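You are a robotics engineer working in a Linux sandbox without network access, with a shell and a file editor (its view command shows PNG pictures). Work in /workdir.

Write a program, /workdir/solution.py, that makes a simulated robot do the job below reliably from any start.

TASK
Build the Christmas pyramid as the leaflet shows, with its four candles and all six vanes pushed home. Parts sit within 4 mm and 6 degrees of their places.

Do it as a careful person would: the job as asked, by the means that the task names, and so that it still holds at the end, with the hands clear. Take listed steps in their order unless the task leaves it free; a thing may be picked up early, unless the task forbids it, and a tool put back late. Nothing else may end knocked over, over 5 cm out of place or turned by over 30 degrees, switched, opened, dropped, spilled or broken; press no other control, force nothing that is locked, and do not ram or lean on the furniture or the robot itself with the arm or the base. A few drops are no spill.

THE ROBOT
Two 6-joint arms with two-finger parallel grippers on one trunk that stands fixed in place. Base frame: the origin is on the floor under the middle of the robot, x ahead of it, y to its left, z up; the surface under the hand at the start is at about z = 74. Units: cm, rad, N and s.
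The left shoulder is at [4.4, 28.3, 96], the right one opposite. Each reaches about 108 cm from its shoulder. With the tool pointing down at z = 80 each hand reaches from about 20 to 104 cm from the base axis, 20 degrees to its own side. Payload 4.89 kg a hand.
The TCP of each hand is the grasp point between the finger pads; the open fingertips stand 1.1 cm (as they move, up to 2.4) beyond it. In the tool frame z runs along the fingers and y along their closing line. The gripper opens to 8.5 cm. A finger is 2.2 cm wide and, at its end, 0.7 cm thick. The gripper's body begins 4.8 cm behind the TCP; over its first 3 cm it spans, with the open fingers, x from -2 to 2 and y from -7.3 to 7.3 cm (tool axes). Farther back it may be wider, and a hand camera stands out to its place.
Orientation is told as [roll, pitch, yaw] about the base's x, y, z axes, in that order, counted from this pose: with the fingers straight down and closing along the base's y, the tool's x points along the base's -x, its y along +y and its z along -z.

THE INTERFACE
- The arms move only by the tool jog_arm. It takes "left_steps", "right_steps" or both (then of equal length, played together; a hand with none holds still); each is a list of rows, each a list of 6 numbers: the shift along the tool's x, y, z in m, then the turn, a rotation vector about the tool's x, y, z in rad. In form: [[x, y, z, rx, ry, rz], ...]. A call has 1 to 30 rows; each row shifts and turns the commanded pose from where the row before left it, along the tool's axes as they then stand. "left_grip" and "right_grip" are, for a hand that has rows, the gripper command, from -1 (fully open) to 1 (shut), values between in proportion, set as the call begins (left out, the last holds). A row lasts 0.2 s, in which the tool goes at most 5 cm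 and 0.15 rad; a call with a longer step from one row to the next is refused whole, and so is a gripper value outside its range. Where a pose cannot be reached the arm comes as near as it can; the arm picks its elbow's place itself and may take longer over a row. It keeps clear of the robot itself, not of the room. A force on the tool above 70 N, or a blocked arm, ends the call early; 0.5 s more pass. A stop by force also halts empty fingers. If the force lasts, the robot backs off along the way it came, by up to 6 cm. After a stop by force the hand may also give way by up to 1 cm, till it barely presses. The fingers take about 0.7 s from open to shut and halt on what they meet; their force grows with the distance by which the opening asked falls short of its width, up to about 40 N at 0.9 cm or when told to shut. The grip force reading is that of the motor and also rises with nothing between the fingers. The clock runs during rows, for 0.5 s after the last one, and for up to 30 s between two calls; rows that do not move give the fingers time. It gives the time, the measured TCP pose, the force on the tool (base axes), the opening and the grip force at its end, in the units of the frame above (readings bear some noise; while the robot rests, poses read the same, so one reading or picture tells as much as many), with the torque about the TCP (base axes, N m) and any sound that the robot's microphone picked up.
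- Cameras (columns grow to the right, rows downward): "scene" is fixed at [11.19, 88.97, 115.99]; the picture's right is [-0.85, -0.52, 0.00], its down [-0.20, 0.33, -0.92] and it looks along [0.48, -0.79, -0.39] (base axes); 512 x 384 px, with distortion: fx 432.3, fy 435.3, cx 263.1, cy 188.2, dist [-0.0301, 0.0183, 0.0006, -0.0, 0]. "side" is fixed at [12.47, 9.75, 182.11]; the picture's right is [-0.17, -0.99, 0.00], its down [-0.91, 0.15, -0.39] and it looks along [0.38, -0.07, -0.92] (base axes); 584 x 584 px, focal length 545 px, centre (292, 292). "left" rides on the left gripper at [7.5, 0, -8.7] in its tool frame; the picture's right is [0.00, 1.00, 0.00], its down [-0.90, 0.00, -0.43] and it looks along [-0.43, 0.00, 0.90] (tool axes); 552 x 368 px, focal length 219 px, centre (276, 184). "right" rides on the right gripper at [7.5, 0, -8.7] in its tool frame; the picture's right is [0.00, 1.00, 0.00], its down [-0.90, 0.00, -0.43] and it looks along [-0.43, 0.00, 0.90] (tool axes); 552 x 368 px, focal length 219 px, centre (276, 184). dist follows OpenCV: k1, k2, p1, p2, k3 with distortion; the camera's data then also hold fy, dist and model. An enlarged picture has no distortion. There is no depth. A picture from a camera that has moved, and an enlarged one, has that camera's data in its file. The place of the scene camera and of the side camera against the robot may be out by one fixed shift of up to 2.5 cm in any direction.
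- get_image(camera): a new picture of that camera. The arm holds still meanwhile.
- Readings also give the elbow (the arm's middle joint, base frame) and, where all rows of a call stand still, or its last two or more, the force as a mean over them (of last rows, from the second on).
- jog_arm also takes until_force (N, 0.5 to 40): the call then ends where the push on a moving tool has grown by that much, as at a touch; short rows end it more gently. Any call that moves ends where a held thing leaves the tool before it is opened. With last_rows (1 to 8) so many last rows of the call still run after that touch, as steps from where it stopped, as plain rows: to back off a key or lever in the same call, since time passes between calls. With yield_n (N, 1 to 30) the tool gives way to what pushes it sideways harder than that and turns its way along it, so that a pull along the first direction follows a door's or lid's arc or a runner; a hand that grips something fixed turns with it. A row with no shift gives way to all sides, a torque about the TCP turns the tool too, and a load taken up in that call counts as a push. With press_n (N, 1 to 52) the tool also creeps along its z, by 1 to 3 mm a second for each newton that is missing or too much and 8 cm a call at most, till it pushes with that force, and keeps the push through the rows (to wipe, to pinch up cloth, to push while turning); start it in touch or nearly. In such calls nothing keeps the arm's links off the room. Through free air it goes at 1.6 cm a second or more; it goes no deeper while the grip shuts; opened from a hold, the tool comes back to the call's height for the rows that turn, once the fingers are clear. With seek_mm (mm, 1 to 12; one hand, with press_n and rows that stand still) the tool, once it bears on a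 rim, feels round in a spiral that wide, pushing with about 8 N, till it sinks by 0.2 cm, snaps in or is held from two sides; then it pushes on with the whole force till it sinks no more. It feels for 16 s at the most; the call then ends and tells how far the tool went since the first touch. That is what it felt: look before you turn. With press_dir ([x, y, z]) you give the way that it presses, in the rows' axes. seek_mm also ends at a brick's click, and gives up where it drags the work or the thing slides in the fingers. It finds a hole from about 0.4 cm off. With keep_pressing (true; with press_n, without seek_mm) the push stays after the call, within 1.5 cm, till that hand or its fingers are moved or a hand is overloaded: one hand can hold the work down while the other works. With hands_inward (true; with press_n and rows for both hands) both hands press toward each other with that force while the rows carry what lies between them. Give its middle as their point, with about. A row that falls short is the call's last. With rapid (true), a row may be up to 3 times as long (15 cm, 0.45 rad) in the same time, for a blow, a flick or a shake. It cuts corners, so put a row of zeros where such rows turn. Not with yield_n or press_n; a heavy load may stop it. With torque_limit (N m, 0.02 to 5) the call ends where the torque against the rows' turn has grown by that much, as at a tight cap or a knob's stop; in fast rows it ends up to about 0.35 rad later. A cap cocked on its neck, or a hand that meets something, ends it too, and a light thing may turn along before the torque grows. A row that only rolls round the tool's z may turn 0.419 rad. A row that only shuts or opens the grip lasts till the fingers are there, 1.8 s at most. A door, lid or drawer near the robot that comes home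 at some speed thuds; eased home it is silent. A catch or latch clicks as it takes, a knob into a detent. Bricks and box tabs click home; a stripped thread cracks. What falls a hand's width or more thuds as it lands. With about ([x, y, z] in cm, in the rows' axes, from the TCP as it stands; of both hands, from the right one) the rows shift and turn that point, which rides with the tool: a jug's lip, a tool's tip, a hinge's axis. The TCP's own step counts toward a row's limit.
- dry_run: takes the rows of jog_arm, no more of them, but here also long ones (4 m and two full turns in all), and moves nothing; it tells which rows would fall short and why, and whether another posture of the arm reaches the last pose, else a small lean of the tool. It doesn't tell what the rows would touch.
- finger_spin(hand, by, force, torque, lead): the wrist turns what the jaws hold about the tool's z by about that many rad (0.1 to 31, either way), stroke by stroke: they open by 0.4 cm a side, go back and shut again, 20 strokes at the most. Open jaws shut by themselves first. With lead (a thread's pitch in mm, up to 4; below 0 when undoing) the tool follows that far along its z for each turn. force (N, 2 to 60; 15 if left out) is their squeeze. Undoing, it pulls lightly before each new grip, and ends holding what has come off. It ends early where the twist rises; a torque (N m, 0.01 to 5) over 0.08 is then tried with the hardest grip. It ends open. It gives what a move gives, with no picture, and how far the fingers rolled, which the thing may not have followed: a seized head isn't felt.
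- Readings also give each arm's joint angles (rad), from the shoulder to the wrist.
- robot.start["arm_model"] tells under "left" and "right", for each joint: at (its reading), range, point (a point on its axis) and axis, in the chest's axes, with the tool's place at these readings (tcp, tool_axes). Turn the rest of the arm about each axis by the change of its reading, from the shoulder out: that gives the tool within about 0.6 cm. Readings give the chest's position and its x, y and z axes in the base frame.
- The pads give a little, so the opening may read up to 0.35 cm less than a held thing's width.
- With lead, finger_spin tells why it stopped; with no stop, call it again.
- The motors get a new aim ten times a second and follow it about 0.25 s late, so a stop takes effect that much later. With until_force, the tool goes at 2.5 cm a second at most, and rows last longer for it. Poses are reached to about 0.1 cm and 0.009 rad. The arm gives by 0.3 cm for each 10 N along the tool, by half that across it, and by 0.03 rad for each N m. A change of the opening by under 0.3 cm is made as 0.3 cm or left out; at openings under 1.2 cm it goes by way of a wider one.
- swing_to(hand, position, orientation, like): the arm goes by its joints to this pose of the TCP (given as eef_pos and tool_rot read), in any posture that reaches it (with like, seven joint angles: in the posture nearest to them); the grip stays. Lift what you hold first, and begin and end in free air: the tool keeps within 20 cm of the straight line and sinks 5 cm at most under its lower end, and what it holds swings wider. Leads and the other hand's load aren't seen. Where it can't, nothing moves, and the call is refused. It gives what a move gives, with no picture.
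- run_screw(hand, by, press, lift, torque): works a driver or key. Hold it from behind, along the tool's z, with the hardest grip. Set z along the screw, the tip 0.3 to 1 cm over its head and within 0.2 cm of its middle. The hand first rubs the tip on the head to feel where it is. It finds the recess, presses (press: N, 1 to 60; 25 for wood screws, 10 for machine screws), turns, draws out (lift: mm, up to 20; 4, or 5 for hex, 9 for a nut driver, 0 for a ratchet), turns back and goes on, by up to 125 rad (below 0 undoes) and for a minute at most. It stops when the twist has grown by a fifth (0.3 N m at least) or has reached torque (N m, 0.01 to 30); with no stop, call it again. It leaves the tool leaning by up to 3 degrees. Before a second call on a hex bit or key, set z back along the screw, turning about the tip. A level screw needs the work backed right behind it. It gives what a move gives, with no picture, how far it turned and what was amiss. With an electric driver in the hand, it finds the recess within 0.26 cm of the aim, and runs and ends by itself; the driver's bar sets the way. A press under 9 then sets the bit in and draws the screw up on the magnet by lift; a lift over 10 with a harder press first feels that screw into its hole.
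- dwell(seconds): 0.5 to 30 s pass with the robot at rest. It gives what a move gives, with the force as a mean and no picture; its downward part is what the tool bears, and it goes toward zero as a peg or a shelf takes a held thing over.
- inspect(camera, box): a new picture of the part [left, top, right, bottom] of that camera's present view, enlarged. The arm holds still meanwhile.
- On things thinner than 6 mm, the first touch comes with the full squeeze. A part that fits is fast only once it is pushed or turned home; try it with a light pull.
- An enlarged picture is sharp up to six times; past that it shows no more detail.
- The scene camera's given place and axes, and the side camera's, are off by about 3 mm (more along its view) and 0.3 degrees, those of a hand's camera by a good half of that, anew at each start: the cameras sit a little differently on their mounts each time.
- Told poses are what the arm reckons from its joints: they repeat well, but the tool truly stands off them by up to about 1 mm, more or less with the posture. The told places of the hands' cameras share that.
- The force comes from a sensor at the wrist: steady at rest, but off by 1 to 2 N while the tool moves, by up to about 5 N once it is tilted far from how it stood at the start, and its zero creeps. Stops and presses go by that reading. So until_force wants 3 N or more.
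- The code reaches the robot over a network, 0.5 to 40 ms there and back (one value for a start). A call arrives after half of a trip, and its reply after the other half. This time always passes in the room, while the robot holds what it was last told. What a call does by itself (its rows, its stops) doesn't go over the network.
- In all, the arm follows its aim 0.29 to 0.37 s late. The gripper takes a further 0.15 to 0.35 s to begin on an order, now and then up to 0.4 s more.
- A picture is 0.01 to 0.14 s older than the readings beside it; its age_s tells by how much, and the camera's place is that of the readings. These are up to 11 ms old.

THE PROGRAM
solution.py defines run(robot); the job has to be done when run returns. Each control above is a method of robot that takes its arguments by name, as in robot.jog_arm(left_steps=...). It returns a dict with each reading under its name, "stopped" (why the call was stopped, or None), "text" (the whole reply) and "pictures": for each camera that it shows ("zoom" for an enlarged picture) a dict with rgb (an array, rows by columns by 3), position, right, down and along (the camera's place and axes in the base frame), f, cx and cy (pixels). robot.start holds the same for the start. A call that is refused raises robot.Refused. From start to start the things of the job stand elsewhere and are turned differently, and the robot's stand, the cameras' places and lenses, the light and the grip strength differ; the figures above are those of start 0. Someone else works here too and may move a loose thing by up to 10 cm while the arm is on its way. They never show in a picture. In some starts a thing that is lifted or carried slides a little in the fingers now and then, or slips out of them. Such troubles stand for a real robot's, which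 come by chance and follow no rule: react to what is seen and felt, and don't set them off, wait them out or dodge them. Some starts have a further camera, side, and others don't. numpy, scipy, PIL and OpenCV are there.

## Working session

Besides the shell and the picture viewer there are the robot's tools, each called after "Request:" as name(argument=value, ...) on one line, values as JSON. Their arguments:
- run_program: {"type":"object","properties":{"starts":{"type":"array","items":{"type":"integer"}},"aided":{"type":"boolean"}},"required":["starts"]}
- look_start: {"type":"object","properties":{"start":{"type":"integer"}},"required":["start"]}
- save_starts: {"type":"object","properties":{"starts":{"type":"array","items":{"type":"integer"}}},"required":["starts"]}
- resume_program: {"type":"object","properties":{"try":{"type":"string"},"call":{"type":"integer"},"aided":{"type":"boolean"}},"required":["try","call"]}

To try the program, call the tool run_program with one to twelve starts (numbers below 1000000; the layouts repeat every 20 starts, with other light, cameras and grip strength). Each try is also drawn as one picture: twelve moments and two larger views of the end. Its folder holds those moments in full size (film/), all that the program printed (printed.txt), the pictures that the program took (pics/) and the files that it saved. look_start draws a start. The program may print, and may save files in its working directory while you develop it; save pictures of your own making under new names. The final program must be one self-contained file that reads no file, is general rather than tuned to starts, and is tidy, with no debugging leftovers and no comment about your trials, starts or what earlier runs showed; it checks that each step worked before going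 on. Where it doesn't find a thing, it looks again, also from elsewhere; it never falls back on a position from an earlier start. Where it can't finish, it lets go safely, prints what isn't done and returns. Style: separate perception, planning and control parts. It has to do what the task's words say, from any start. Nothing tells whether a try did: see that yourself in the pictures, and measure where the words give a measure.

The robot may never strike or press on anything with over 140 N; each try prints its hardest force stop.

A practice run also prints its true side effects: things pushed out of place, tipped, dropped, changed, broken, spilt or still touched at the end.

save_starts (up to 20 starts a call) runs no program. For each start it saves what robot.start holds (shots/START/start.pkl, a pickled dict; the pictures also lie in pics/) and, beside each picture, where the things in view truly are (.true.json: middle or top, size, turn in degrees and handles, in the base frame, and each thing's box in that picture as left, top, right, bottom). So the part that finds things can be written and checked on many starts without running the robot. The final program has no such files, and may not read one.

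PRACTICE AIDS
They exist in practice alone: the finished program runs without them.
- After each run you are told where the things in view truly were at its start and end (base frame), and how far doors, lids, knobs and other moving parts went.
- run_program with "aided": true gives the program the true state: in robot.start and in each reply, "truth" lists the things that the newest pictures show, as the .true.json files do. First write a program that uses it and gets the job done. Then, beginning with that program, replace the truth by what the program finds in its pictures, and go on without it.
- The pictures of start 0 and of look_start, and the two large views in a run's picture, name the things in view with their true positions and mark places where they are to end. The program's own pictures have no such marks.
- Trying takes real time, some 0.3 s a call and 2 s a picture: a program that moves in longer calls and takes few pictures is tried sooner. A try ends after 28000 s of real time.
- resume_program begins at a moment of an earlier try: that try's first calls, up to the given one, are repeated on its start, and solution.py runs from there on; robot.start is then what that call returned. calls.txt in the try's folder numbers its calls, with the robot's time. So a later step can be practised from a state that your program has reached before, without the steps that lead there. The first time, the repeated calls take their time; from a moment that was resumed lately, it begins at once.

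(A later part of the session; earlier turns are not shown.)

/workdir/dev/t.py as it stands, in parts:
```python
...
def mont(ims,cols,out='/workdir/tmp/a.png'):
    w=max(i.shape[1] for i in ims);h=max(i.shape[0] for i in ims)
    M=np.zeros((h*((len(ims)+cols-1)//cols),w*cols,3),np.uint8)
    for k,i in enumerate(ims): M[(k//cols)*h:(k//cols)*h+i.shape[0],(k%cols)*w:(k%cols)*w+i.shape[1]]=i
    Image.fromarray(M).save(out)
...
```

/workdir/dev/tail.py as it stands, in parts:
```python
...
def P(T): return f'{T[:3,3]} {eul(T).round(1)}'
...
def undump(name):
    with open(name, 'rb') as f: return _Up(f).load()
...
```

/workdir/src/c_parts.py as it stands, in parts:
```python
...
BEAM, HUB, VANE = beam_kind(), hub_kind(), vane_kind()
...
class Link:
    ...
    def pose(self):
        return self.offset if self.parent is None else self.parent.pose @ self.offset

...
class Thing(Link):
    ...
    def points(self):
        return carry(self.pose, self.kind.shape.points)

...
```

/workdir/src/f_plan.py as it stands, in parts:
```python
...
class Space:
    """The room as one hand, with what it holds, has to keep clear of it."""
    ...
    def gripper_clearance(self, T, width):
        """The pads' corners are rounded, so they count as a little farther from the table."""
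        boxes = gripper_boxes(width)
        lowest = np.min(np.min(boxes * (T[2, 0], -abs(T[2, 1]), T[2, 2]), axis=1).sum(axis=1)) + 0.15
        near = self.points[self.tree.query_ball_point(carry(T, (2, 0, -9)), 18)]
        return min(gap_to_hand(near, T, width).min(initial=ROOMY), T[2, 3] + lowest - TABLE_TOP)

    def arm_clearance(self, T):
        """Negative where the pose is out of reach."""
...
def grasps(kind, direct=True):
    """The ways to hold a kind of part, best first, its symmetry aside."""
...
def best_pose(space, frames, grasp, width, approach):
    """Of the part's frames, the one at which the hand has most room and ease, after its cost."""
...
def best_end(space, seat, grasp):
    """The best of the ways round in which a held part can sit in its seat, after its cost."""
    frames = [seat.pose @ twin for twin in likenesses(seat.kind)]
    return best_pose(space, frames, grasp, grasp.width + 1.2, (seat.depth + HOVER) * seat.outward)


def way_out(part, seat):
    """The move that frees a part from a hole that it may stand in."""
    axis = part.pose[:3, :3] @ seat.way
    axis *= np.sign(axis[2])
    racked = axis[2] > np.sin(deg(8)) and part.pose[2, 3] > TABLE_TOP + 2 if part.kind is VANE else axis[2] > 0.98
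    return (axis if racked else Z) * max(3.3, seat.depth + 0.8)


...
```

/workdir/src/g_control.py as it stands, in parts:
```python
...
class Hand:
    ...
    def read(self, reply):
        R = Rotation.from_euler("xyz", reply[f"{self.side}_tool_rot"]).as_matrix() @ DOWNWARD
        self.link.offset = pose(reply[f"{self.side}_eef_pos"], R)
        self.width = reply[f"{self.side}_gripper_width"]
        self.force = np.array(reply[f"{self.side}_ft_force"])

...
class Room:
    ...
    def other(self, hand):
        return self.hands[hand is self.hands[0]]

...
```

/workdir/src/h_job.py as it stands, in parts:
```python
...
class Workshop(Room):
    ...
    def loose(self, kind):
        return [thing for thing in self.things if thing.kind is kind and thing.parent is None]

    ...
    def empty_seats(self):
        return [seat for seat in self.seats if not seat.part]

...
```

Request:
run_program(starts=[10,23,36,45], aided=true)

```text
start 10: the program ran to its end; ended at 2139 s after 1125 calls; force stops 0; side effects: none; picture: runs/035_start10/film.png
truly, at the start (base frame, cm): pyramid base middle [64.6, 5.5, 75.7], turned -77.0 degrees; pyramid turntable middle [79.5, 55.2, 82.1], turned -7.0 degrees; turned pillar middle [76.6, 35.6, 81.3], turned -177.0 degrees; turned pillar middle [76.9, 29.1, 81.3], turned -177.0 degrees; thin candle middle [63.1, 47.0, 78.3], turned -177.0 degrees; thin candle middle [63.3, 40.8, 78.3], turned -177.0 degrees; thin candle middle [63.6, 34.6, 78.3], turned -177.0 degrees; thin candle middle [63.9, 28.4, 78.3], turned -177.0 degrees; cross beam middle [51.5, 38.7, 74.6], turned -58.0 degrees; rotor hub middle [50.8, -17.2, 77.5], turned -122.0 degrees; rotor vane middle [60.0, -17.4, 78.0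], turned 79.0 degrees; rotor vane middle [67.0, -18.8, 78.0], turned 79.0 degrees; rotor vane middle [74.1, -20.2, 78.0], turned 79.0 degrees; rotor vane middle [57.6, -29.1, 78.0], turned -101.0 degrees; rotor vane middle [64.7, -30.5, 78.0], turned -101.0 degrees; rotor vane middle [71.7, -32.0, 78.0], turned -101.0 degrees
truly, at the end (base frame, cm): pyramid base middle [64.7, 5.5, 75.7], turned -77.0 degrees; pyramid turntable middle [64.7, 5.5, 84.2], turned -12.0 degrees; turned pillar middle [66.4, -1.8, 82.5], turned -111.0 degrees; turned pillar middle [63.0, 12.8, 82.5], turned 115.0 degrees; thin candle middle [59.5, -1.9, 79.5], turned 169.0 degrees; thin candle middle [70.0, 12.9, 79.5], turned 146.0 degrees; thin candle middle [72.7, 1.2, 79.5], turned -33.0 degrees; thin candle middle [56.8, 9.8, 79.5], turned -118.0 degrees; cross beam middle [64.7, 5.5, 88.1], turned -77.0 degrees; rotor hub middle [64.7, 5.5, 92.9], turned -106.0 degrees; rotor vane middle [90.0, -40.9, 74.7], turned 100.0 degrees; rotor vane middle [66.6, 11.9, 93.5], turned 74.0 degrees; rotor vane middle [71.7, 7.4, 93.7], turned 15.0 degrees; rotor vane middle [69.4, 0.9, 93.8], turned -44.0 degrees; rotor vane middle [60.2, 10.3, 93.6], turned 133.0 degrees; rotor vane middle [58.4, 3.9, 93.8], turned -165.0 degrees
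Setback: the turntable slipped out of the fingers.
Setback: the left hand was held up on its way.
Setback: the candle slipped out of the fingers.
Setback: the candle slipped out of the fingers.
Setback: the left hand finds no free way.
Setback: the left hand finds no free way.
Setback: the candle needs another grip.
Setback: the beam slipped out of the fingers.
Setback: the beam slipped out of the fingers.
Setback: the hub slipped out of the fingers.
Setback: the vane slipped out of the fingers.
Setback: the vane slipped out of the fingers.
Setback: the fingers missed the vane.
Setback: the fingers missed the vane.
Setback: the vane needs another grip.
Setback: the vane needs another grip.
Setback: the vane needs another grip.
Setback: the vane needs another grip.
Setback: the vane needs another grip.
Setback: the vane needs another grip.
Setback: the vane needs another grip.
Setback: the vane needs another grip.
Not done: still to go in: vane.

start 23: the program ran to its end; ended at 335 s after 203 calls; force stops 0; side effects: none; picture: runs/035_start23/film.png
truly, at the start (base frame, cm): pyramid base middle [41.7, 4.8, 75.7], turned -85.0 degrees; pyramid turntable middle [27.6, 51.4, 82.4], turned 54.0 degrees; turned pillar middle [48.5, 28.5, 81.3], turned 180.0 degrees; turned pillar middle [48.5, 22.0, 81.3], turned 180.0 degrees; thin candle middle [35.5, 40.5, 78.3], turned 180.0 degrees; thin candle middle [35.5, 34.3, 78.3], turned 180.0 degrees; thin candle middle [35.5, 28.1, 78.3], turned 180.0 degrees; thin candle middle [35.5, 21.9, 78.3], turned 180.0 degrees; cross beam middle [25.2, 31.5, 74.6], turned -73.0 degrees; rotor hub middle [33.3, -22.8, 77.5], turned 176.0 degrees; rotor vane middle [40.9, -17.3, 78.0], turned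 86.0 degrees; rotor vane middle [48.1, -17.7, 78.0], turned 86.0 degrees; rotor vane middle [55.3, -18.2, 78.0], turned 86.0 degrees; rotor vane middle [40.1, -29.2, 78.0], turned -94.0 degrees; rotor vane middle [47.3, -29.7, 78.0], turned -94.0 degrees; rotor vane middle [54.5, -30.2, 78.0], turned -94.0 degrees
truly, at the end (base frame, cm): pyramid base middle [41.8, 4.8, 75.7], turned -85.0 degrees; pyramid turntable middle [41.7, 4.9, 84.2], turned -26.0 degrees; turned pillar middle [41.2, 12.3, 82.5], turned 130.0 degrees; turned pillar middle [42.3, -2.7, 82.5], turned 125.0 degrees; thin candle middle [35.5, 40.5, 78.3], turned 180.0 degrees; thin candle middle [35.5, 34.3, 78.3], turned 180.0 degrees; thin candle middle [35.5, 28.1, 78.3], turned 180.0 degrees; thin candle middle [35.3, 17.7, 76.1], turned 177.0 degrees; cross beam middle [25.2, 31.5, 74.6], turned -73.0 degrees; rotor hub middle [33.3, -22.8, 77.5], turned 176.0 degrees; rotor vane middle [40.9, -17.3, 78.0], turned 86.0 degrees; rotor vane middle [48.1, -17.7, 78.0], turned 86.0 degrees; rotor vane middle [55.3, -18.2, 78.0], turned 86.0 degrees; rotor vane middle [40.1, -29.2, 78.0], turned -94.0 degrees; rotor vane middle [47.3, -29.7, 78.0], turned -94.0 degrees; rotor vane middle [54.5, -30.2, 78.0], turned -94.0 degrees
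Setback: the pillar slipped out of the fingers.
Setback: the candle slipped out of the fingers.
Setback: the candle is not where it was.
Setback: the candle is not where it was.
Setback: the candle is not where it was.
Setback: the left hand was held up on its way.
Setback: the left hand was held up on its way.
Setback: the left hand was held up on its way.
Setback: the left hand was held up on its way.
Not done: still to go in: candle, candle, candle, candle, beam, hub, vane, vane, vane, vane, vane, vane.

start 36: the program ran to its end; ended at 1387 s after 797 calls; force stops 0; side effects: none; picture: runs/035_start36/film.png
truly, at the start (base frame, cm): pyramid base middle [50.3, 6.6, 75.7], turned -172.0 degrees; pyramid turntable middle [62.6, 53.2, 82.1], turned -139.0 degrees; turned pillar middle [68.0, 32.7, 81.3], turned -174.0 degrees; turned pillar middle [68.7, 26.3, 81.3], turned -174.0 degrees; thin candle middle [53.7, 43.2, 78.3], turned -174.0 degrees; thin candle middle [54.4, 37.0, 78.3], turned -174.0 degrees; thin candle middle [55.1, 30.9, 78.3], turned -174.0 degrees; thin candle middle [55.8, 24.7, 78.3], turned -174.0 degrees; cross beam middle [42.0, 40.8, 74.6], turned 94.0 degrees; rotor hub middle [45.7, -21.2, 77.5], turned 169.0 degrees; rotor vane middle [53.9, -16.6, 78.0], turned 79.0 degrees; rotor vane middle [61.0, -18.0, 78.0], turned 79.0 degrees; rotor vane middle [68.1, -19.3, 78.0], turned 79.0 degrees; rotor vane middle [51.7, -28.4, 78.0], turned -101.0 degrees; rotor vane middle [58.8, -29.7, 78.0], turned -101.0 degrees; rotor vane middle [65.9, -31.1, 78.0], turned -101.0 degrees
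truly, at the end (base frame, cm): pyramid base middle [50.3, 6.6, 75.7], turned -172.0 degrees; pyramid turntable middle [50.3, 6.6, 84.2], turned 174.0 degrees; turned pillar middle [57.7, 7.6, 82.5], turned 155.0 degrees; turned pillar middle [42.9, 5.5, 82.5], turned 159.0 degrees; thin candle middle [57.2, 0.6, 79.5], turned -96.0 degrees; thin candle middle [43.5, 12.5, 79.5], turned 76.0 degrees; thin candle middle [55.3, 14.2, 79.5], turned 167.0 degrees; thin candle middle [45.3, -1.0, 79.5], turned 142.0 degrees; cross beam middle [50.3, 6.6, 88.1], turned 8.0 degrees; rotor hub middle [50.3, 6.6, 92.9], turned -168.0 degrees; rotor vane middle [54.7, 1.6, 93.7], turned -48.0 degrees; rotor vane middle [43.8, 5.3, 93.7], turned -169.0 degrees; rotor vane middle [48.2, 0.3, 93.7], turned -109.0 degrees; rotor vane middle [45.9, 11.5, 93.7], turned 132.0 degrees; rotor vane middle [56.7, 8.0, 93.7], turned 12.0 degrees; rotor vane middle [52.4, 12.8, 93.7], turned 72.0 degrees
Setback: the pillar slipped out of the fingers.
Setback: the candle slipped out of the fingers.
Setback: the candle slipped out of the fingers.
Setback: the beam slipped out of the fingers.
Setback: the hub slipped out of the fingers.
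Setback: the vane slipped out of the fingers.
Setback: the vane slipped out of the fingers.
Setback: the vane needs another grip.
The pyramid is built.

start 45: the program ran to its end; ended at 1382 s after 790 calls; force stops 0; side effects: none; picture: runs/035_start45/film.png
truly, at the start (base frame, cm): pyramid base middle [41.5, 1.1, 75.7], turned -91.0 degrees; pyramid turntable middle [61.2, 40.5, 82.1], turned 98.0 degrees; turned pillar middle [51.5, 28.4, 81.3], turned 175.0 degrees; turned pillar middle [50.9, 21.9, 81.3], turned 175.0 degrees; thin candle middle [39.5, 41.4, 78.3], turned 175.0 degrees; thin candle middle [39.0, 35.3, 78.3], turned 175.0 degrees; thin candle middle [38.5, 29.1, 78.3], turned 175.0 degrees; thin candle middle [38.0, 22.9, 78.3], turned 175.0 degrees; cross beam middle [26.8, 27.7, 74.6], turned 68.0 degrees; rotor hub middle [35.6, -28.6, 77.5], turned -169.0 degrees; rotor vane middle [41.6, -21.4, 78.0], turned 101.0 degrees; rotor vane middle [48.7, -20.0, 78.0], turned 101.0 degrees; rotor vane middle [55.7, -18.7, 78.0], turned 101.0 degrees; rotor vane middle [43.8, -33.1, 78.0], turned -79.0 degrees; rotor vane middle [50.9, -31.8, 78.0], turned -79.0 degrees; rotor vane middle [57.9, -30.5, 78.0], turned -79.0 degrees
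truly, at the end (base frame, cm): pyramid base middle [41.8, 1.0, 75.7], turned -90.0 degrees; pyramid turntable middle [41.8, 0.9, 84.2], turned 53.0 degrees; turned pillar middle [41.8, 8.4, 82.5], turned 121.0 degrees; turned pillar middle [41.8, -6.5, 82.5], turned -153.0 degrees; thin candle middle [35.0, 6.9, 79.5], turned 147.0 degrees; thin candle middle [48.6, 6.9, 79.5], turned 114.0 degrees; thin candle middle [35.1, -5.0, 79.5], turned -178.0 degrees; thin candle middle [48.6, -5.1, 79.5], turned -9.0 degrees; cross beam middle [41.8, 0.9, 88.1], turned 90.0 degrees; rotor hub middle [41.8, 1.0, 92.9], turned -143.0 degrees; rotor vane middle [41.0, 7.5, 93.7], turned 97.0 degrees; rotor vane middle [47.1, 4.9, 93.7], turned 37.0 degrees; rotor vane middle [36.5, -3.0, 93.7], turned -143.0 degrees; rotor vane middle [42.5, -5.6, 93.7], turned -85.0 degrees; rotor vane middle [35.7, 3.5, 93.7], turned 157.0 degrees; rotor vane middle [47.9, -1.7, 93.7], turned -24.0 degrees
Setback: the pillar slipped out of the fingers.
Setback: the candle slipped out of the fingers.
Setback: the left hand was held up on its way.
Setback: the candle slipped out of the fingers.
Setback: the beam slipped out of the fingers.
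Setback: the hub slipped out of the fingers.
Setback: the vane slipped out of the fingers.
Setback: the vane slipped out of the fingers.
The pyramid is built.
```

```bash
cd /workdir; for d in runs/035_*; do echo == $d; grep -h "DROP\|TROUBLE\|LAY\|DRAG\|EXC\|END\|unmatched \[(" $d/log.txt | cut -c1-170; done
```

```text
== runs/035_start10
[32 55s] TROUBLE the turntable slipped out of the fingers  
[44 65s] truth unmatched [('pyramid turntable', [79.5, 55.2, 85.5], [10.0, 9.8, 16.7])]
[47 77s] truth unmatched [('pyramid turntable', [77.8, 54.8, 82.2], [10.0, 9.8, 16.7])]
[88 154s] DROP pillar [73.5 25.2 86.5]
[90 157s] TROUBLE the left hand was held up on its way  None
[102 170s] truth unmatched [('turned pillar', [74.1, 25.1, 82.7], [2.2, 2.2, 13.5]), ('turned pillar', [74.1, 25.5, 82.7], [2.2, 2.2, 13.5]), ('turned pillar', [38.3, 42.
[105 180s] truth unmatched [('turned pillar', [38.3, 42.0, 106.9], [2.2, 2.2, 13.5]), ('turned pillar', [50.6, 18.0, 107.5], [2.2, 2.2, 13.5])]
[175 321s] DROP candle [63.5 28.1 84.6]
[177 324s] TROUBLE the candle slipped out of the fingers  
[234 413s] DROP candle [66.2 24.9 84.9]
[236 415s] TROUBLE the candle slipped out of the fingers  
[320 587s] TROUBLE the left hand finds no free way  ('left', '[ 43.94  55.91 120.02] [180.    0.1 180. ]', '->', '[67.076 20.567 80.051] [-179.2  -25.2   94.1]')
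[340 630s] TROUBLE the left hand finds no free way  ('left', '[ 44.    55.94 120.  ] [180.   0. 180.]', '->', '[66.959 19.038 79.654] [179.9 -15.9  92.7]')
[361 668s] LAY DOWN
[366 685s] TROUBLE the candle needs another grip  
[424 787s] DROP beam [52.8 35.2 83.3]
[426 790s] TROUBLE the beam slipped out of the fingers  
[447 821s] TROUBLE the beam slipped out of the fingers  
[510 925s] DROP hub [ 52.2 -13.8  83.6]
[512 927s] TROUBLE the hub slipped out of the fingers  
[570 1028s] DROP vane [ 60.7 -13.5  80.5]
[572 1030s] TROUBLE the vane slipped out of the fingers  
[653 1178s] DROP vane [ 60.8 -19.6  86.9]
[655 1181s] TROUBLE the vane slipped out of the fingers  
[667 1195s] truth unmatched [('rotor vane', [57.8, -15.0, 75.5], [11.4, 4.3, 2.5]), ('rotor vane', [57.3, -13.9, 75.0], [11.4, 4.3, 2.5])]
[679 1218s] truth unmatched [('rotor vane', [57.3, -13.9, 75.0], [11.4, 4.3, 2.5])]
[691 1248s] truth unmatched [('rotor vane', [57.3, -13.9, 75.0], [11.4, 4.3, 2.5])]
[829 1522s] TROUBLE the fingers missed the vane  
[841 1534s] truth unmatched [('rotor vane', [57.1, -13.8, 75.0], [11.4, 4.3, 2.5])]
[853 1561s] truth unmatched [('rotor vane', [57.1, -13.8, 75.0], [11.4, 4.3, 2.5])]
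[865 1599s] truth unmatched [('rotor vane', [57.1, -13.8, 75.0], [11.4, 4.3, 2.5]), ('rotor vane', [71.8, 7.4, 93.8], [11.4, 4.3, 2.5])]
[874 1642s] TROUBLE the fingers missed the vane  
[887 1654s] truth unmatched [('rotor vane', [57.0, -13.7, 75.0], [11.4, 4.3, 2.5])]
[933 1750s] LAY DOWN
[938 1762s] TROUBLE the vane needs another grip  
[959 1805s] LAY DOWN
[964 1815s] TROUBLE the vane needs another grip  
[986 1859s] LAY DOWN
[991 1870s] TROUBLE the vane needs another grip  
[1013 1913s] LAY DOWN
[1018 1923s] TROUBLE the vane needs another grip  
[1039 1965s] LAY DOWN
[1044 1975s] TROUBLE the vane needs another grip  
[1065 2017s] LAY DOWN
[1070 2027s] TROUBLE the vane needs another grip  
[1092 2071s] LAY DOWN
[1097 2082s] TROUBLE the vane needs another grip  
[1118 2123s] LAY DOWN
[1123 2133s] TROUBLE the vane needs another grip  
[1125 2139s] END cpu 485.01 real 2560.66
== runs/035_start23
[63 104s] DROP pillar [46.2 19.1 86.9]
[65 106s] TROUBLE the pillar slipped out of the fingers  
[77 117s] truth unmatched [('turned pillar', [46.4, 18.2, 82.7], [2.2, 2.2, 13.5])]
[151 254s] DROP candle [35.2 18.4 83.8]
[153 257s] TROUBLE the candle slipped out of the fingers  
[165 270s] truth unmatched [('thin candle', [35.3, 17.7, 76.1], [1.4, 1.4, 7.4])]
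[169 280s] TROUBLE the candle is not where it was  
[181 290s] truth unmatched [('thin candle', [35.3, 17.7, 76.1], [1.4, 1.4, 7.4])]
[183 302s] TROUBLE the candle is not where it was  
[195 315s] truth unmatched [('thin candle', [35.3, 17.7, 76.1], [1.4, 1.4, 7.4])]
[197 325s] TROUBLE the candle is not where it was  
[203 334s] END cpu 63.98 real 414.92
== runs/035_start36
[64 110s] DROP pillar [54.3 19.8 88.8]
[66 112s] TROUBLE the pillar slipped out of the fingers  
[150 248s] DROP candle [47.8 14.5 87.4]
[152 251s] TROUBLE the candle slipped out of the fingers  
[208 342s] DROP candle [53.1 27.7 82.8]
[210 345s] TROUBLE the candle slipped out of the fingers  
[342 572s] DROP beam [43.5 33.9 84.8]
[344 575s] TROUBLE the beam slipped out of the fingers  
[407 680s] DROP hub [ 45.9 -17.5  83.3]
[409 683s] TROUBLE the hub slipped out of the fingers  
[470 787s] DROP vane [ 51.2 -31.6  83.7]
[472 790s] TROUBLE the vane slipped out of the fingers  
[540 916s] DROP vane [ 53.  -12.2  81.3]
[542 918s] TROUBLE the vane slipped out of the fingers  
[728 1241s] LAY DOWN
[733 1253s] TROUBLE the vane needs another grip  
[797 1387s] END cpu 184.31 real 1679.65
== runs/035_start45
[66 114s] DROP pillar [ 44.5   8.8 102.1]
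[68 117s] TROUBLE the pillar slipped out of the fingers  
[156 270s] DROP candle [39.6 20.3 82.7]
[158 273s] TROUBLE the candle slipped out of the fingers  
[217 374s] DROP candle [38.1 25.  82.7]
[219 376s] TROUBLE the left hand was held up on its way  ('left', '[39.58 20.39 85.34] [-179.9    0.   165.3]', '->', '[48.265 -4.939 91.58 ] [180.    0.   -0.4]')
[232 388s] truth unmatched [('thin candle', [38.1, 24.9, 79.7], [1.4, 1.4, 7.4])]
[339 589s] DROP beam [29.3 22.2 84.8]
[341 592s] TROUBLE the beam slipped out of the fingers  
[404 698s] DROP hub [ 35.6 -28.5  83.6]
[406 700s] TROUBLE the hub slipped out of the fingers  
[467 808s] DROP vane [ 48.1 -17.   92. ]
[469 811s] TROUBLE the vane slipped out of the fingers  
[541 933s] DROP vane [ 54.1 -14.9  80.9]
[543 936s] TROUBLE the vane slipped out of the fingers  
[790 1382s] END cpu 164.53 real 1680.78
```

```bash
cd /workdir; sed -n '/^\[165 /,$p' runs/035_start23/log.txt | cut -c1-700 | grep -v "stock\|truth" | tail -22 | awk '{ if (length($0)>420) print substr($0,1,420); else print }'; ls runs/035_start23/o01[6-9]*; tail -9 runs/035_start23/calls.txt
```

```text
[165 270s] lying []
[165 270s] CHOOSE (0, True) 3.2 candle left [35.  19.5 79.7] grasp [0.155 0.    6.08 ] [180. -15. 180.] cpu 0.94
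[167 278s]   fit candle 1 0.52 [-0.41  0.22 -1.47] [ 6.5 -2.2  0. ]
[169 280s]   fit candle 2 0.28 [-0.44 -0.93 -1.36] [-1.5 -0.  -0. ]
[169 280s] TROUBLE the candle is not where it was  
[181 290s] lying []
[181 290s] CHOOSE (0, True) 3.2 candle left [34.7 19.1 79.7] grasp [-0.155  0.     6.08 ] [180.  15. 180.] cpu 0.85
[183 302s]   fit candle 1 0.06 [ 0.73  0.37 -1.33] [ 3.8  1.1 -0. ]
[183 302s] TROUBLE the candle is not where it was  
[195 315s] lying []
[195 315s] CHOOSE (0, True) 3.2 candle right [34.3 19.1 79.8] grasp [0.  0.  6.1] [180.   0. 180.] cpu 2.63
[197 325s]   fit candle 1 0.07 [-1.06  1.32 -1.34] [-6.4 -7.6 -0.2]
[197 325s] TROUBLE the candle is not where it was  
[198 327s]   [short] left [-3.463 -8.28  -0.222] [ 0.2 -8.  -0.2] time: 327.2 | left_eef_pos: [41.47, 33.72, 113.04] | left_tool_rot: [-0.003, -0.088, 0.004] | left_ft_force: [-0.3, -0.7, 0.1] | left_wrist_torque: [0.11, -0.04, -0.01] | left_gripper_width: 8.53 | left_gripper_force: 0.1 | left_joint angles: [-0.159, -0.424, 0.0, 1.955, 1.616, 1.553, -0.155] | left_elbow: [-11.19, 38.5, 134.7] | left hand out of reach
[199 328s]   [short] left [-3.484 -8.3   -0.213] [ 0.1 -7.9 -0.2] time: 328.0 | left_eef_pos: [41.49, 33.7, 113.03] | left_tool_rot: [-0.002, -0.086, 0.004] | left_ft_force: [-0.4, -0.6, 0.2] | left_wrist_torque: [0.08, -0.07, 0.01] | left_gripper_width: 8.53 | left_gripper_force: 0.0 | left_joint angles: [-0.157, -0.422, 0.0, 1.955, 1.616, 1.555, -0.154] | left_elbow: [-11.1, 38.6, 134.79] | left hand out of reach, 
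[200 329s]   [short] left [-3.484 -8.3   -0.213] [ 0.1 -7.9 -0.2] time: 328.8 | left_eef_pos: [41.49, 33.7, 113.03] | left_tool_rot: [-0.002, -0.086, 0.004] | left_ft_force: [-0.3, -0.7, 0.3] | left_wrist_torque: [0.09, -0.05, 0.0] | left_gripper_width: 8.53 | left_gripper_force: 0.1 | left_joint angles: [-0.157, -0.422, 0.0, 1.955, 1.616, 1.555, -0.154] | left_elbow: [-11.1, 38.6, 134.79] | left hand out of reach, a
[201 330s]   [short] left [-3.484 -8.3   -0.213] [ 0.1 -7.9 -0.2] time: 329.7 | left_eef_pos: [41.49, 33.7, 113.03] | left_tool_rot: [-0.002, -0.086, 0.004] | left_ft_force: [-0.4, -0.7, 0.0] | left_wrist_torque: [0.1, -0.07, 0.0] | left_gripper_width: 8.53 | left_gripper_force: 0.0 | left_joint angles: [-0.157, -0.422, 0.0, 1.955, 1.616, 1.555, -0.154] | left_elbow: [-11.1, 38.6, 134.79] | left hand out of reach, ap
[203 334s] END cpu 63.98 real 414.92
runs/035_start23/o0165_survey.jpg
runs/035_start23/o0167_fit_candle.jpg
runs/035_start23/o0169_fit_candle.jpg
runs/035_start23/o0181_survey.jpg
runs/035_start23/o0183_fit_candle.jpg
runs/035_start23/o0195_survey.jpg
runs/035_start23/o0197_fit_candle.jpg
195 314.7 s inspect
196 325.3 s jog_arm
197 325.3 s inspect
198 327.2 s jog_arm
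199 328.0 s jog_arm
200 328.8 s jog_arm
201 329.7 s jog_arm
202 330.7 s jog_arm
203 334.5 s jog_arm
```

```bash
cd /workdir; grep "^\[198 " runs/035_start23/log.txt | cut -c400-1100; python - <<'E'
exec(open('dev/t.py').read())
ims=[np.array(Image.open(f'runs/035_start23/o0{n}_fit_candle.jpg')) for n in (169,183,197)]
mont([ims[0][:,:552],ims[0][:,552:],ims[1],ims[2]],2)
E
```

```text
eft hand out of reach, approached as far as the arm can: row 5 (row 5: the arm would meet the other arm; short by 2.6 cm and 0.035 rad) | right_eef_pos: [24.54, 22.87, 89.55] | right_tool_rot: [-0.279, -0.267, 0.941] | right_ft_force: [-1.0, -1.3, -0.1] | right_wrist_torque: [0.26, -0.16, 0.07] | right_gripper_width: 3.21 | right_gripper_force: 0.0 | right_joint angles: [1.213, 0.525, 0.0, 1.66, 2.367, 1.911, 0.279] | right_elbow: [12.81, -21.81, 132.8] | left joints allow a turn about the tool's z of: [2.793, -3.142] | chest position: [0.0, 0.01, 96.0] | chest
```

View /workdir/tmp/a.png

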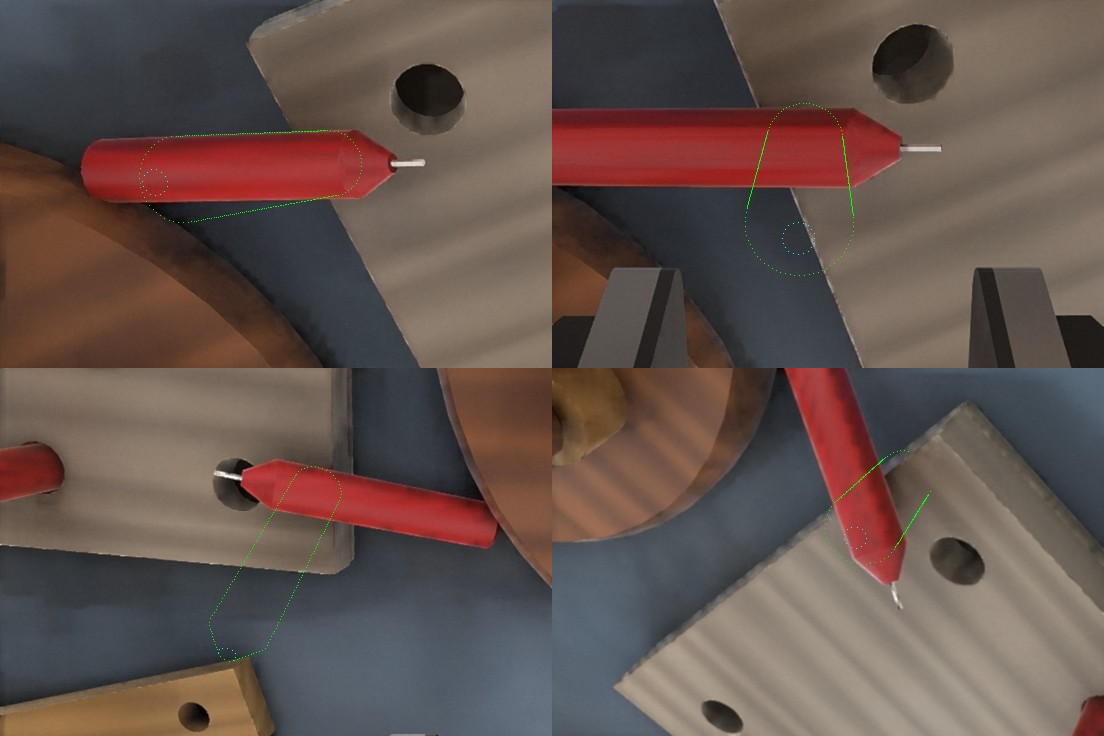

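```bash
cd /workdir; sed -n '/^\[887 /,/^\[991 /p' runs/035_start10/log.txt | grep -v "stock\|truth" | cut -c1-200; ls runs/035_start10/ck_* | tail -9; cat dev/why.py
```

```text
[887 1654s] lying [('vane', [59.4, -13.5, 74.6], [-0.11, 0.99, -0.1]), ('vane', [56.4, -13.9, 76.2], [0.38, 0.91, -0.16])]
[887 1654s] CHOOSE (0, True) 3.0 vane right [ 56.4 -13.9  76.2] grasp [1.35 0.   2.4 ] [180.   0. 180.] cpu 0.27
[889 1674s]   fit vane 1 0.84 [ 0.62  0.12 -1.77] [-1.9 -5.1 -1. ]
[891 1676s]   fit vane 2 0.84 [-0.1   0.09  0.27] [ 0.4  0.6 -0.2]
[898 1690s]   fit vane 1 0.77 [ 0.08  0.   -0.11] [ 0.  -0.1  0. ]
[898 1690s]   fit base 1 0.79 [ 0.04 -0.   -0.01] [ 0.  -0.  -0.1]
[902 1697s]   meas vane sup 0.94 0.91 seat [0.01 0.04 0.05] [ 0.2 -0.1 -0.5] part [-0.04  0.01  0.05] [-0.2 -0.4  0.8] 
[920 1726s]   insert vane OK [0. 0. 0.]  2.36(0.06,0.03):0.0 1.56(-0.01,0.02):-0.5 1.16:-0.2 0.41 0.06:-0.3 -0.10:-0.1 -0.18:0.4 -0.30:0.7 -0.44:1.3
[924 1729s]   meas vane sup 0.97 0.96 seat [-0.04  0.02 -0.03] [-0.4  1.5 -1. ] part [ 0.04 -0.06 -0.04] [-0.   1.2 -1.1] SEATED
[924 1729s] CHOOSE (0, False) 3.3 vane right [ 59.4 -13.5  74.6] grasp [ 1.35  -0.883  1.682] [-152.3    0.     0. ] cpu 0.29
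[926 1738s]   fit vane 1 0.94 [ 0.   -0.12 -0.09] [ 1.1 -0.1 -0.9]
[928 1740s]   fit vane 2 0.93 [ 0.   -0.03  0.02] [0.3 0.1 0.2]
[933 1750s] LAY DOWN
[938 1762s] TROUBLE the vane needs another grip  
[950 1774s] lying [('vane', [90.0, -17.0, 74.4], [-0.11, 0.99, -0.1])]
[950 1774s] CHOOSE (0, False) 3.3 vane right [ 90.  -17.   74.4] grasp [ 1.35  -0.883  1.682] [152.3   0.  180. ] cpu 0.08
[952 1793s]   fit vane 1 0.89 [0.16 0.02 0.13] [-1.9  0.3 -0.1]
[954 1795s]   fit vane 2 0.82 [-0.09 -0.03  0.2 ] [0.4 0.7 0.2]
[959 1805s] LAY DOWN
[964 1815s] TROUBLE the vane needs another grip  
[976 1826s] lying [('vane', [89.9, -21.1, 74.5], [-0.11, 0.99, -0.1])]
[976 1826s] CHOOSE (0, False) 3.3 vane right [ 89.9 -21.1  74.5] grasp [ 1.35  -0.883  1.682] [-152.3    0.     0. ] cpu 0.08
[979 1848s]   fit vane 1 0.84 [ 0.14 -0.06  0.14] [-1.6  0.1 -0.2]
[981 1849s]   fit vane 2 0.81 [-0.01  0.01  0.08] [ 0.4  0.  -0.1]
[986 1859s] LAY DOWN
[991 1870s] TROUBLE the vane needs another grip  
runs/035_start10/ck_0887.pkl
runs/035_start10/ck_0924.pkl
runs/035_start10/ck_0950.pkl
runs/035_start10/ck_0976.pkl
runs/035_start10/ck_1003.pkl
runs/035_start10/ck_1030.pkl
runs/035_start10/ck_1056.pkl
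runs/035_start10/ck_1082.pkl
runs/035_start10/ck_1109.pkl
import sys; seeds=sys.argv[1:]; sys.argv=sys.argv[:1]
exec(open('/workdir/dev/kin.py').read())
for s in seeds:
    b=undump(f'/workdir/tmp/kin/{s}.pkl'); seat=b.empty_seats()[0]
    print('==',s,seat.kind.name,'seat',P(seat.pose),[l for l in open(f'/workdir/tmp/kin/{s}.log').read().split('\n') if 'DROP' in l or 'TROUBLE' in l][:2])
    for part in b.loose(seat.kind)[:2]:
        tree=cKDTree(np.vstack([t.points for t in b.things if t is not part]))
        print(' part',P(part.pose),'gap',tree.query(part.points)[0].min().round(1))
        for hand in b.hands:
            sp=Space(b,hand,[part],b.other(hand).parks[0])
            start = frame_from(part.pose[:3, 3], part.pose[:3, 2], np.cross(Z, part.pose[:3, 2] + 1e-3 * X))
            frames = [(start if part.kind.round or part.kind is HUB else part.pose) @ twin for twin in likenesses(part.kind)]
            gs=grasps(part.kind)
            pk=[best_pose(sp,frames,g,g.opening,way_out(part,seat))[0]<99 for g in gs]; en=[best_end(sp,seat,g)[0]<99 for g in gs]
            reach=[any((f@g.tool)[2,2]<-.4 and sp.arm_clearance(f@g.tool)>1.5 for f in frames) for g in gs]
            grip=[max([sp.gripper_clearance(f@g.tool,g.opening) for f in frames if (f@g.tool)[2,2]<-.4],default=-9) for g in gs]
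            print('  ',hand.side,'n',len(gs),'reach',sum(reach),'bestgrip',round(max(grip),2),'pick',sum(pk),'end',sum(en))
```

```bash
cd /workdir; cat > tmp/x.py <<'E'
exec(open('/workdir/dev/t.py').read())
for ck in ('0924','0950'):
    b,_=undump(f'runs/035_start10/ck_{ck}.pkl'); seat=b.empty_seats()[0]; part=b.loose(VANE)[0]
    print(P(part.pose),'lowest',part.points[:,2].min().round(2),'seat',P(seat.pose))
    hand=b.hands[1]; sp=Space(b,hand,[part],b.other(hand).parks[0])
    for g in grasps(VANE):
        frames=[part.pose@t for t in VANE.twins]
        f=min(frames,key=lambda f:(f@g.tool)[2,2])
        if g.opening<2.5 or 1: print(g.family[1:],round(g.opening,1),g.tool[:3,3].round(1),'pick',np.round(best_pose(sp,frames,g,g.opening,way_out(part,seat))[0],2),'grip',round(sp.gripper_clearance(f@g.tool,g.opening),2),'arm',round(sp.arm_clearance(f@g.tool),1),'end',np.round(best_end(sp,seat,g)[0],2)) if abs(g.family[2])<20 and ck=='0924' or g.family[2]==0 else 0
E
python tmp/x.py
```

```text
[ 59.808 -17.147  75.021] [-28.7   5.9  96.4] lowest 73.91 seat [63.947  2.637 92.772] [  -0.1  -19.9 -105. ]
(0, 0) 3.0 [1.4 0.  2. ] pick inf grip -0.48 arm 10.0 end 0.5
(0, 0) 3.0 [1.4 0.  2.4] pick inf grip -0.13 arm 9.9 end 0.5
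(1, 0) 3.0 [1.4 0.  2. ] pick inf grip -0.48 arm 10.0 end 0.58
(1, 0) 3.0 [1.4 0.  2.4] pick inf grip -0.13 arm 9.9 end 0.58
(0, 0) 2.1 [1.4 0.  2. ] pick inf grip -0.31 arm 10.0 end 0.5
(0, 0) 2.1 [1.4 0.  2.4] pick inf grip 0.04 arm 9.9 end 0.5
(2, -15) 3.0 [ 1.9 -0.   1.9] pick inf grip -0.7 arm 6.1 end 0.41
(2, 15) 3.0 [0.8 0.  1.9] pick inf grip -0.5 arm 11.6 end 0.99
(2, -15) 3.0 [ 2.  -0.   2.3] pick inf grip -0.37 arm 6.2 end 0.38
(2, 15) 3.0 [0.7 0.  2.3] pick inf grip -0.15 arm 11.6 end 0.99
(1, 0) 2.1 [1.4 0.  2. ] pick inf grip -0.31 arm 10.0 end 0.58
(1, 0) 2.1 [1.4 0.  2.4] pick inf grip 0.04 arm 9.9 end 0.58
(3, -15) 3.0 [0.8 0.  1.9] pick inf grip -0.5 arm 11.6 end 1.15
(3, 15) 3.0 [1.9 0.  1.9] pick inf grip -0.7 arm 6.1 end 0.49
(3, -15) 3.0 [0.7 0.  2.3] pick inf grip -0.15 arm 11.6 end 1.09
(3, 15) 3.0 [2.  0.  2.3] pick inf grip -0.37 arm 6.2 end 0.46
(2, -15) 2.1 [ 1.9 -0.   1.9] pick inf grip -0.53 arm 6.1 end 0.41
(2, 15) 2.1 [0.8 0.  1.9] pick inf grip -0.33 arm 11.6 end 0.99
(2, -15) 2.1 [ 2.  -0.   2.3] pick inf grip -0.2 arm 6.2 end 0.38
(2, 15) 2.1 [0.7 0.  2.3] pick inf grip 0.02 arm 11.6 end 0.99
(3, -15) 2.1 [0.8 0.  1.9] pick inf grip -0.33 arm 11.6 end 1.15
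(3, 15) 2.1 [1.9 0.  1.9] pick inf grip -0.53 arm 6.1 end 0.49
(3, -15) 2.1 [0.7 0.  2.3] pick inf grip 0.02 arm 11.6 end 1.09
(3, 15) 2.1 [2.  0.  2.3] pick inf grip -0.2 arm 6.2 end 0.46
[ 90.415 -20.658  74.783] [-26.3   5.5  96.6] lowest 73.74 seat [63.979  2.675 92.634] [  -0.5  -19.1 -104.8]
(0, 0) 3.0 [1.4 0.  2. ] pick inf grip -0.62 arm 12.7 end 0.49
(0, 0) 3.0 [1.4 0.  2.4] pick inf grip -0.27 arm 12.7 end 0.49
(1, 0) 3.0 [1.4 0.  2. ] pick inf grip -0.62 arm 12.7 end 0.57
(1, 0) 3.0 [1.4 0.  2.4] pick inf grip -0.27 arm 12.7 end 0.57
(0, 0) 2.1 [1.4 0.  2. ] pick inf grip -0.47 arm 12.7 end 0.49
(0, 0) 2.1 [1.4 0.  2.4] pick inf grip -0.11 arm 12.7 end 0.49
(1, 0) 2.1 [1.4 0.  2. ] pick inf grip -0.47 arm 12.7 end 0.57
(1, 0) 2.1 [1.4 0.  2.4] pick inf grip -0.11 arm 12.7 end 0.57
```

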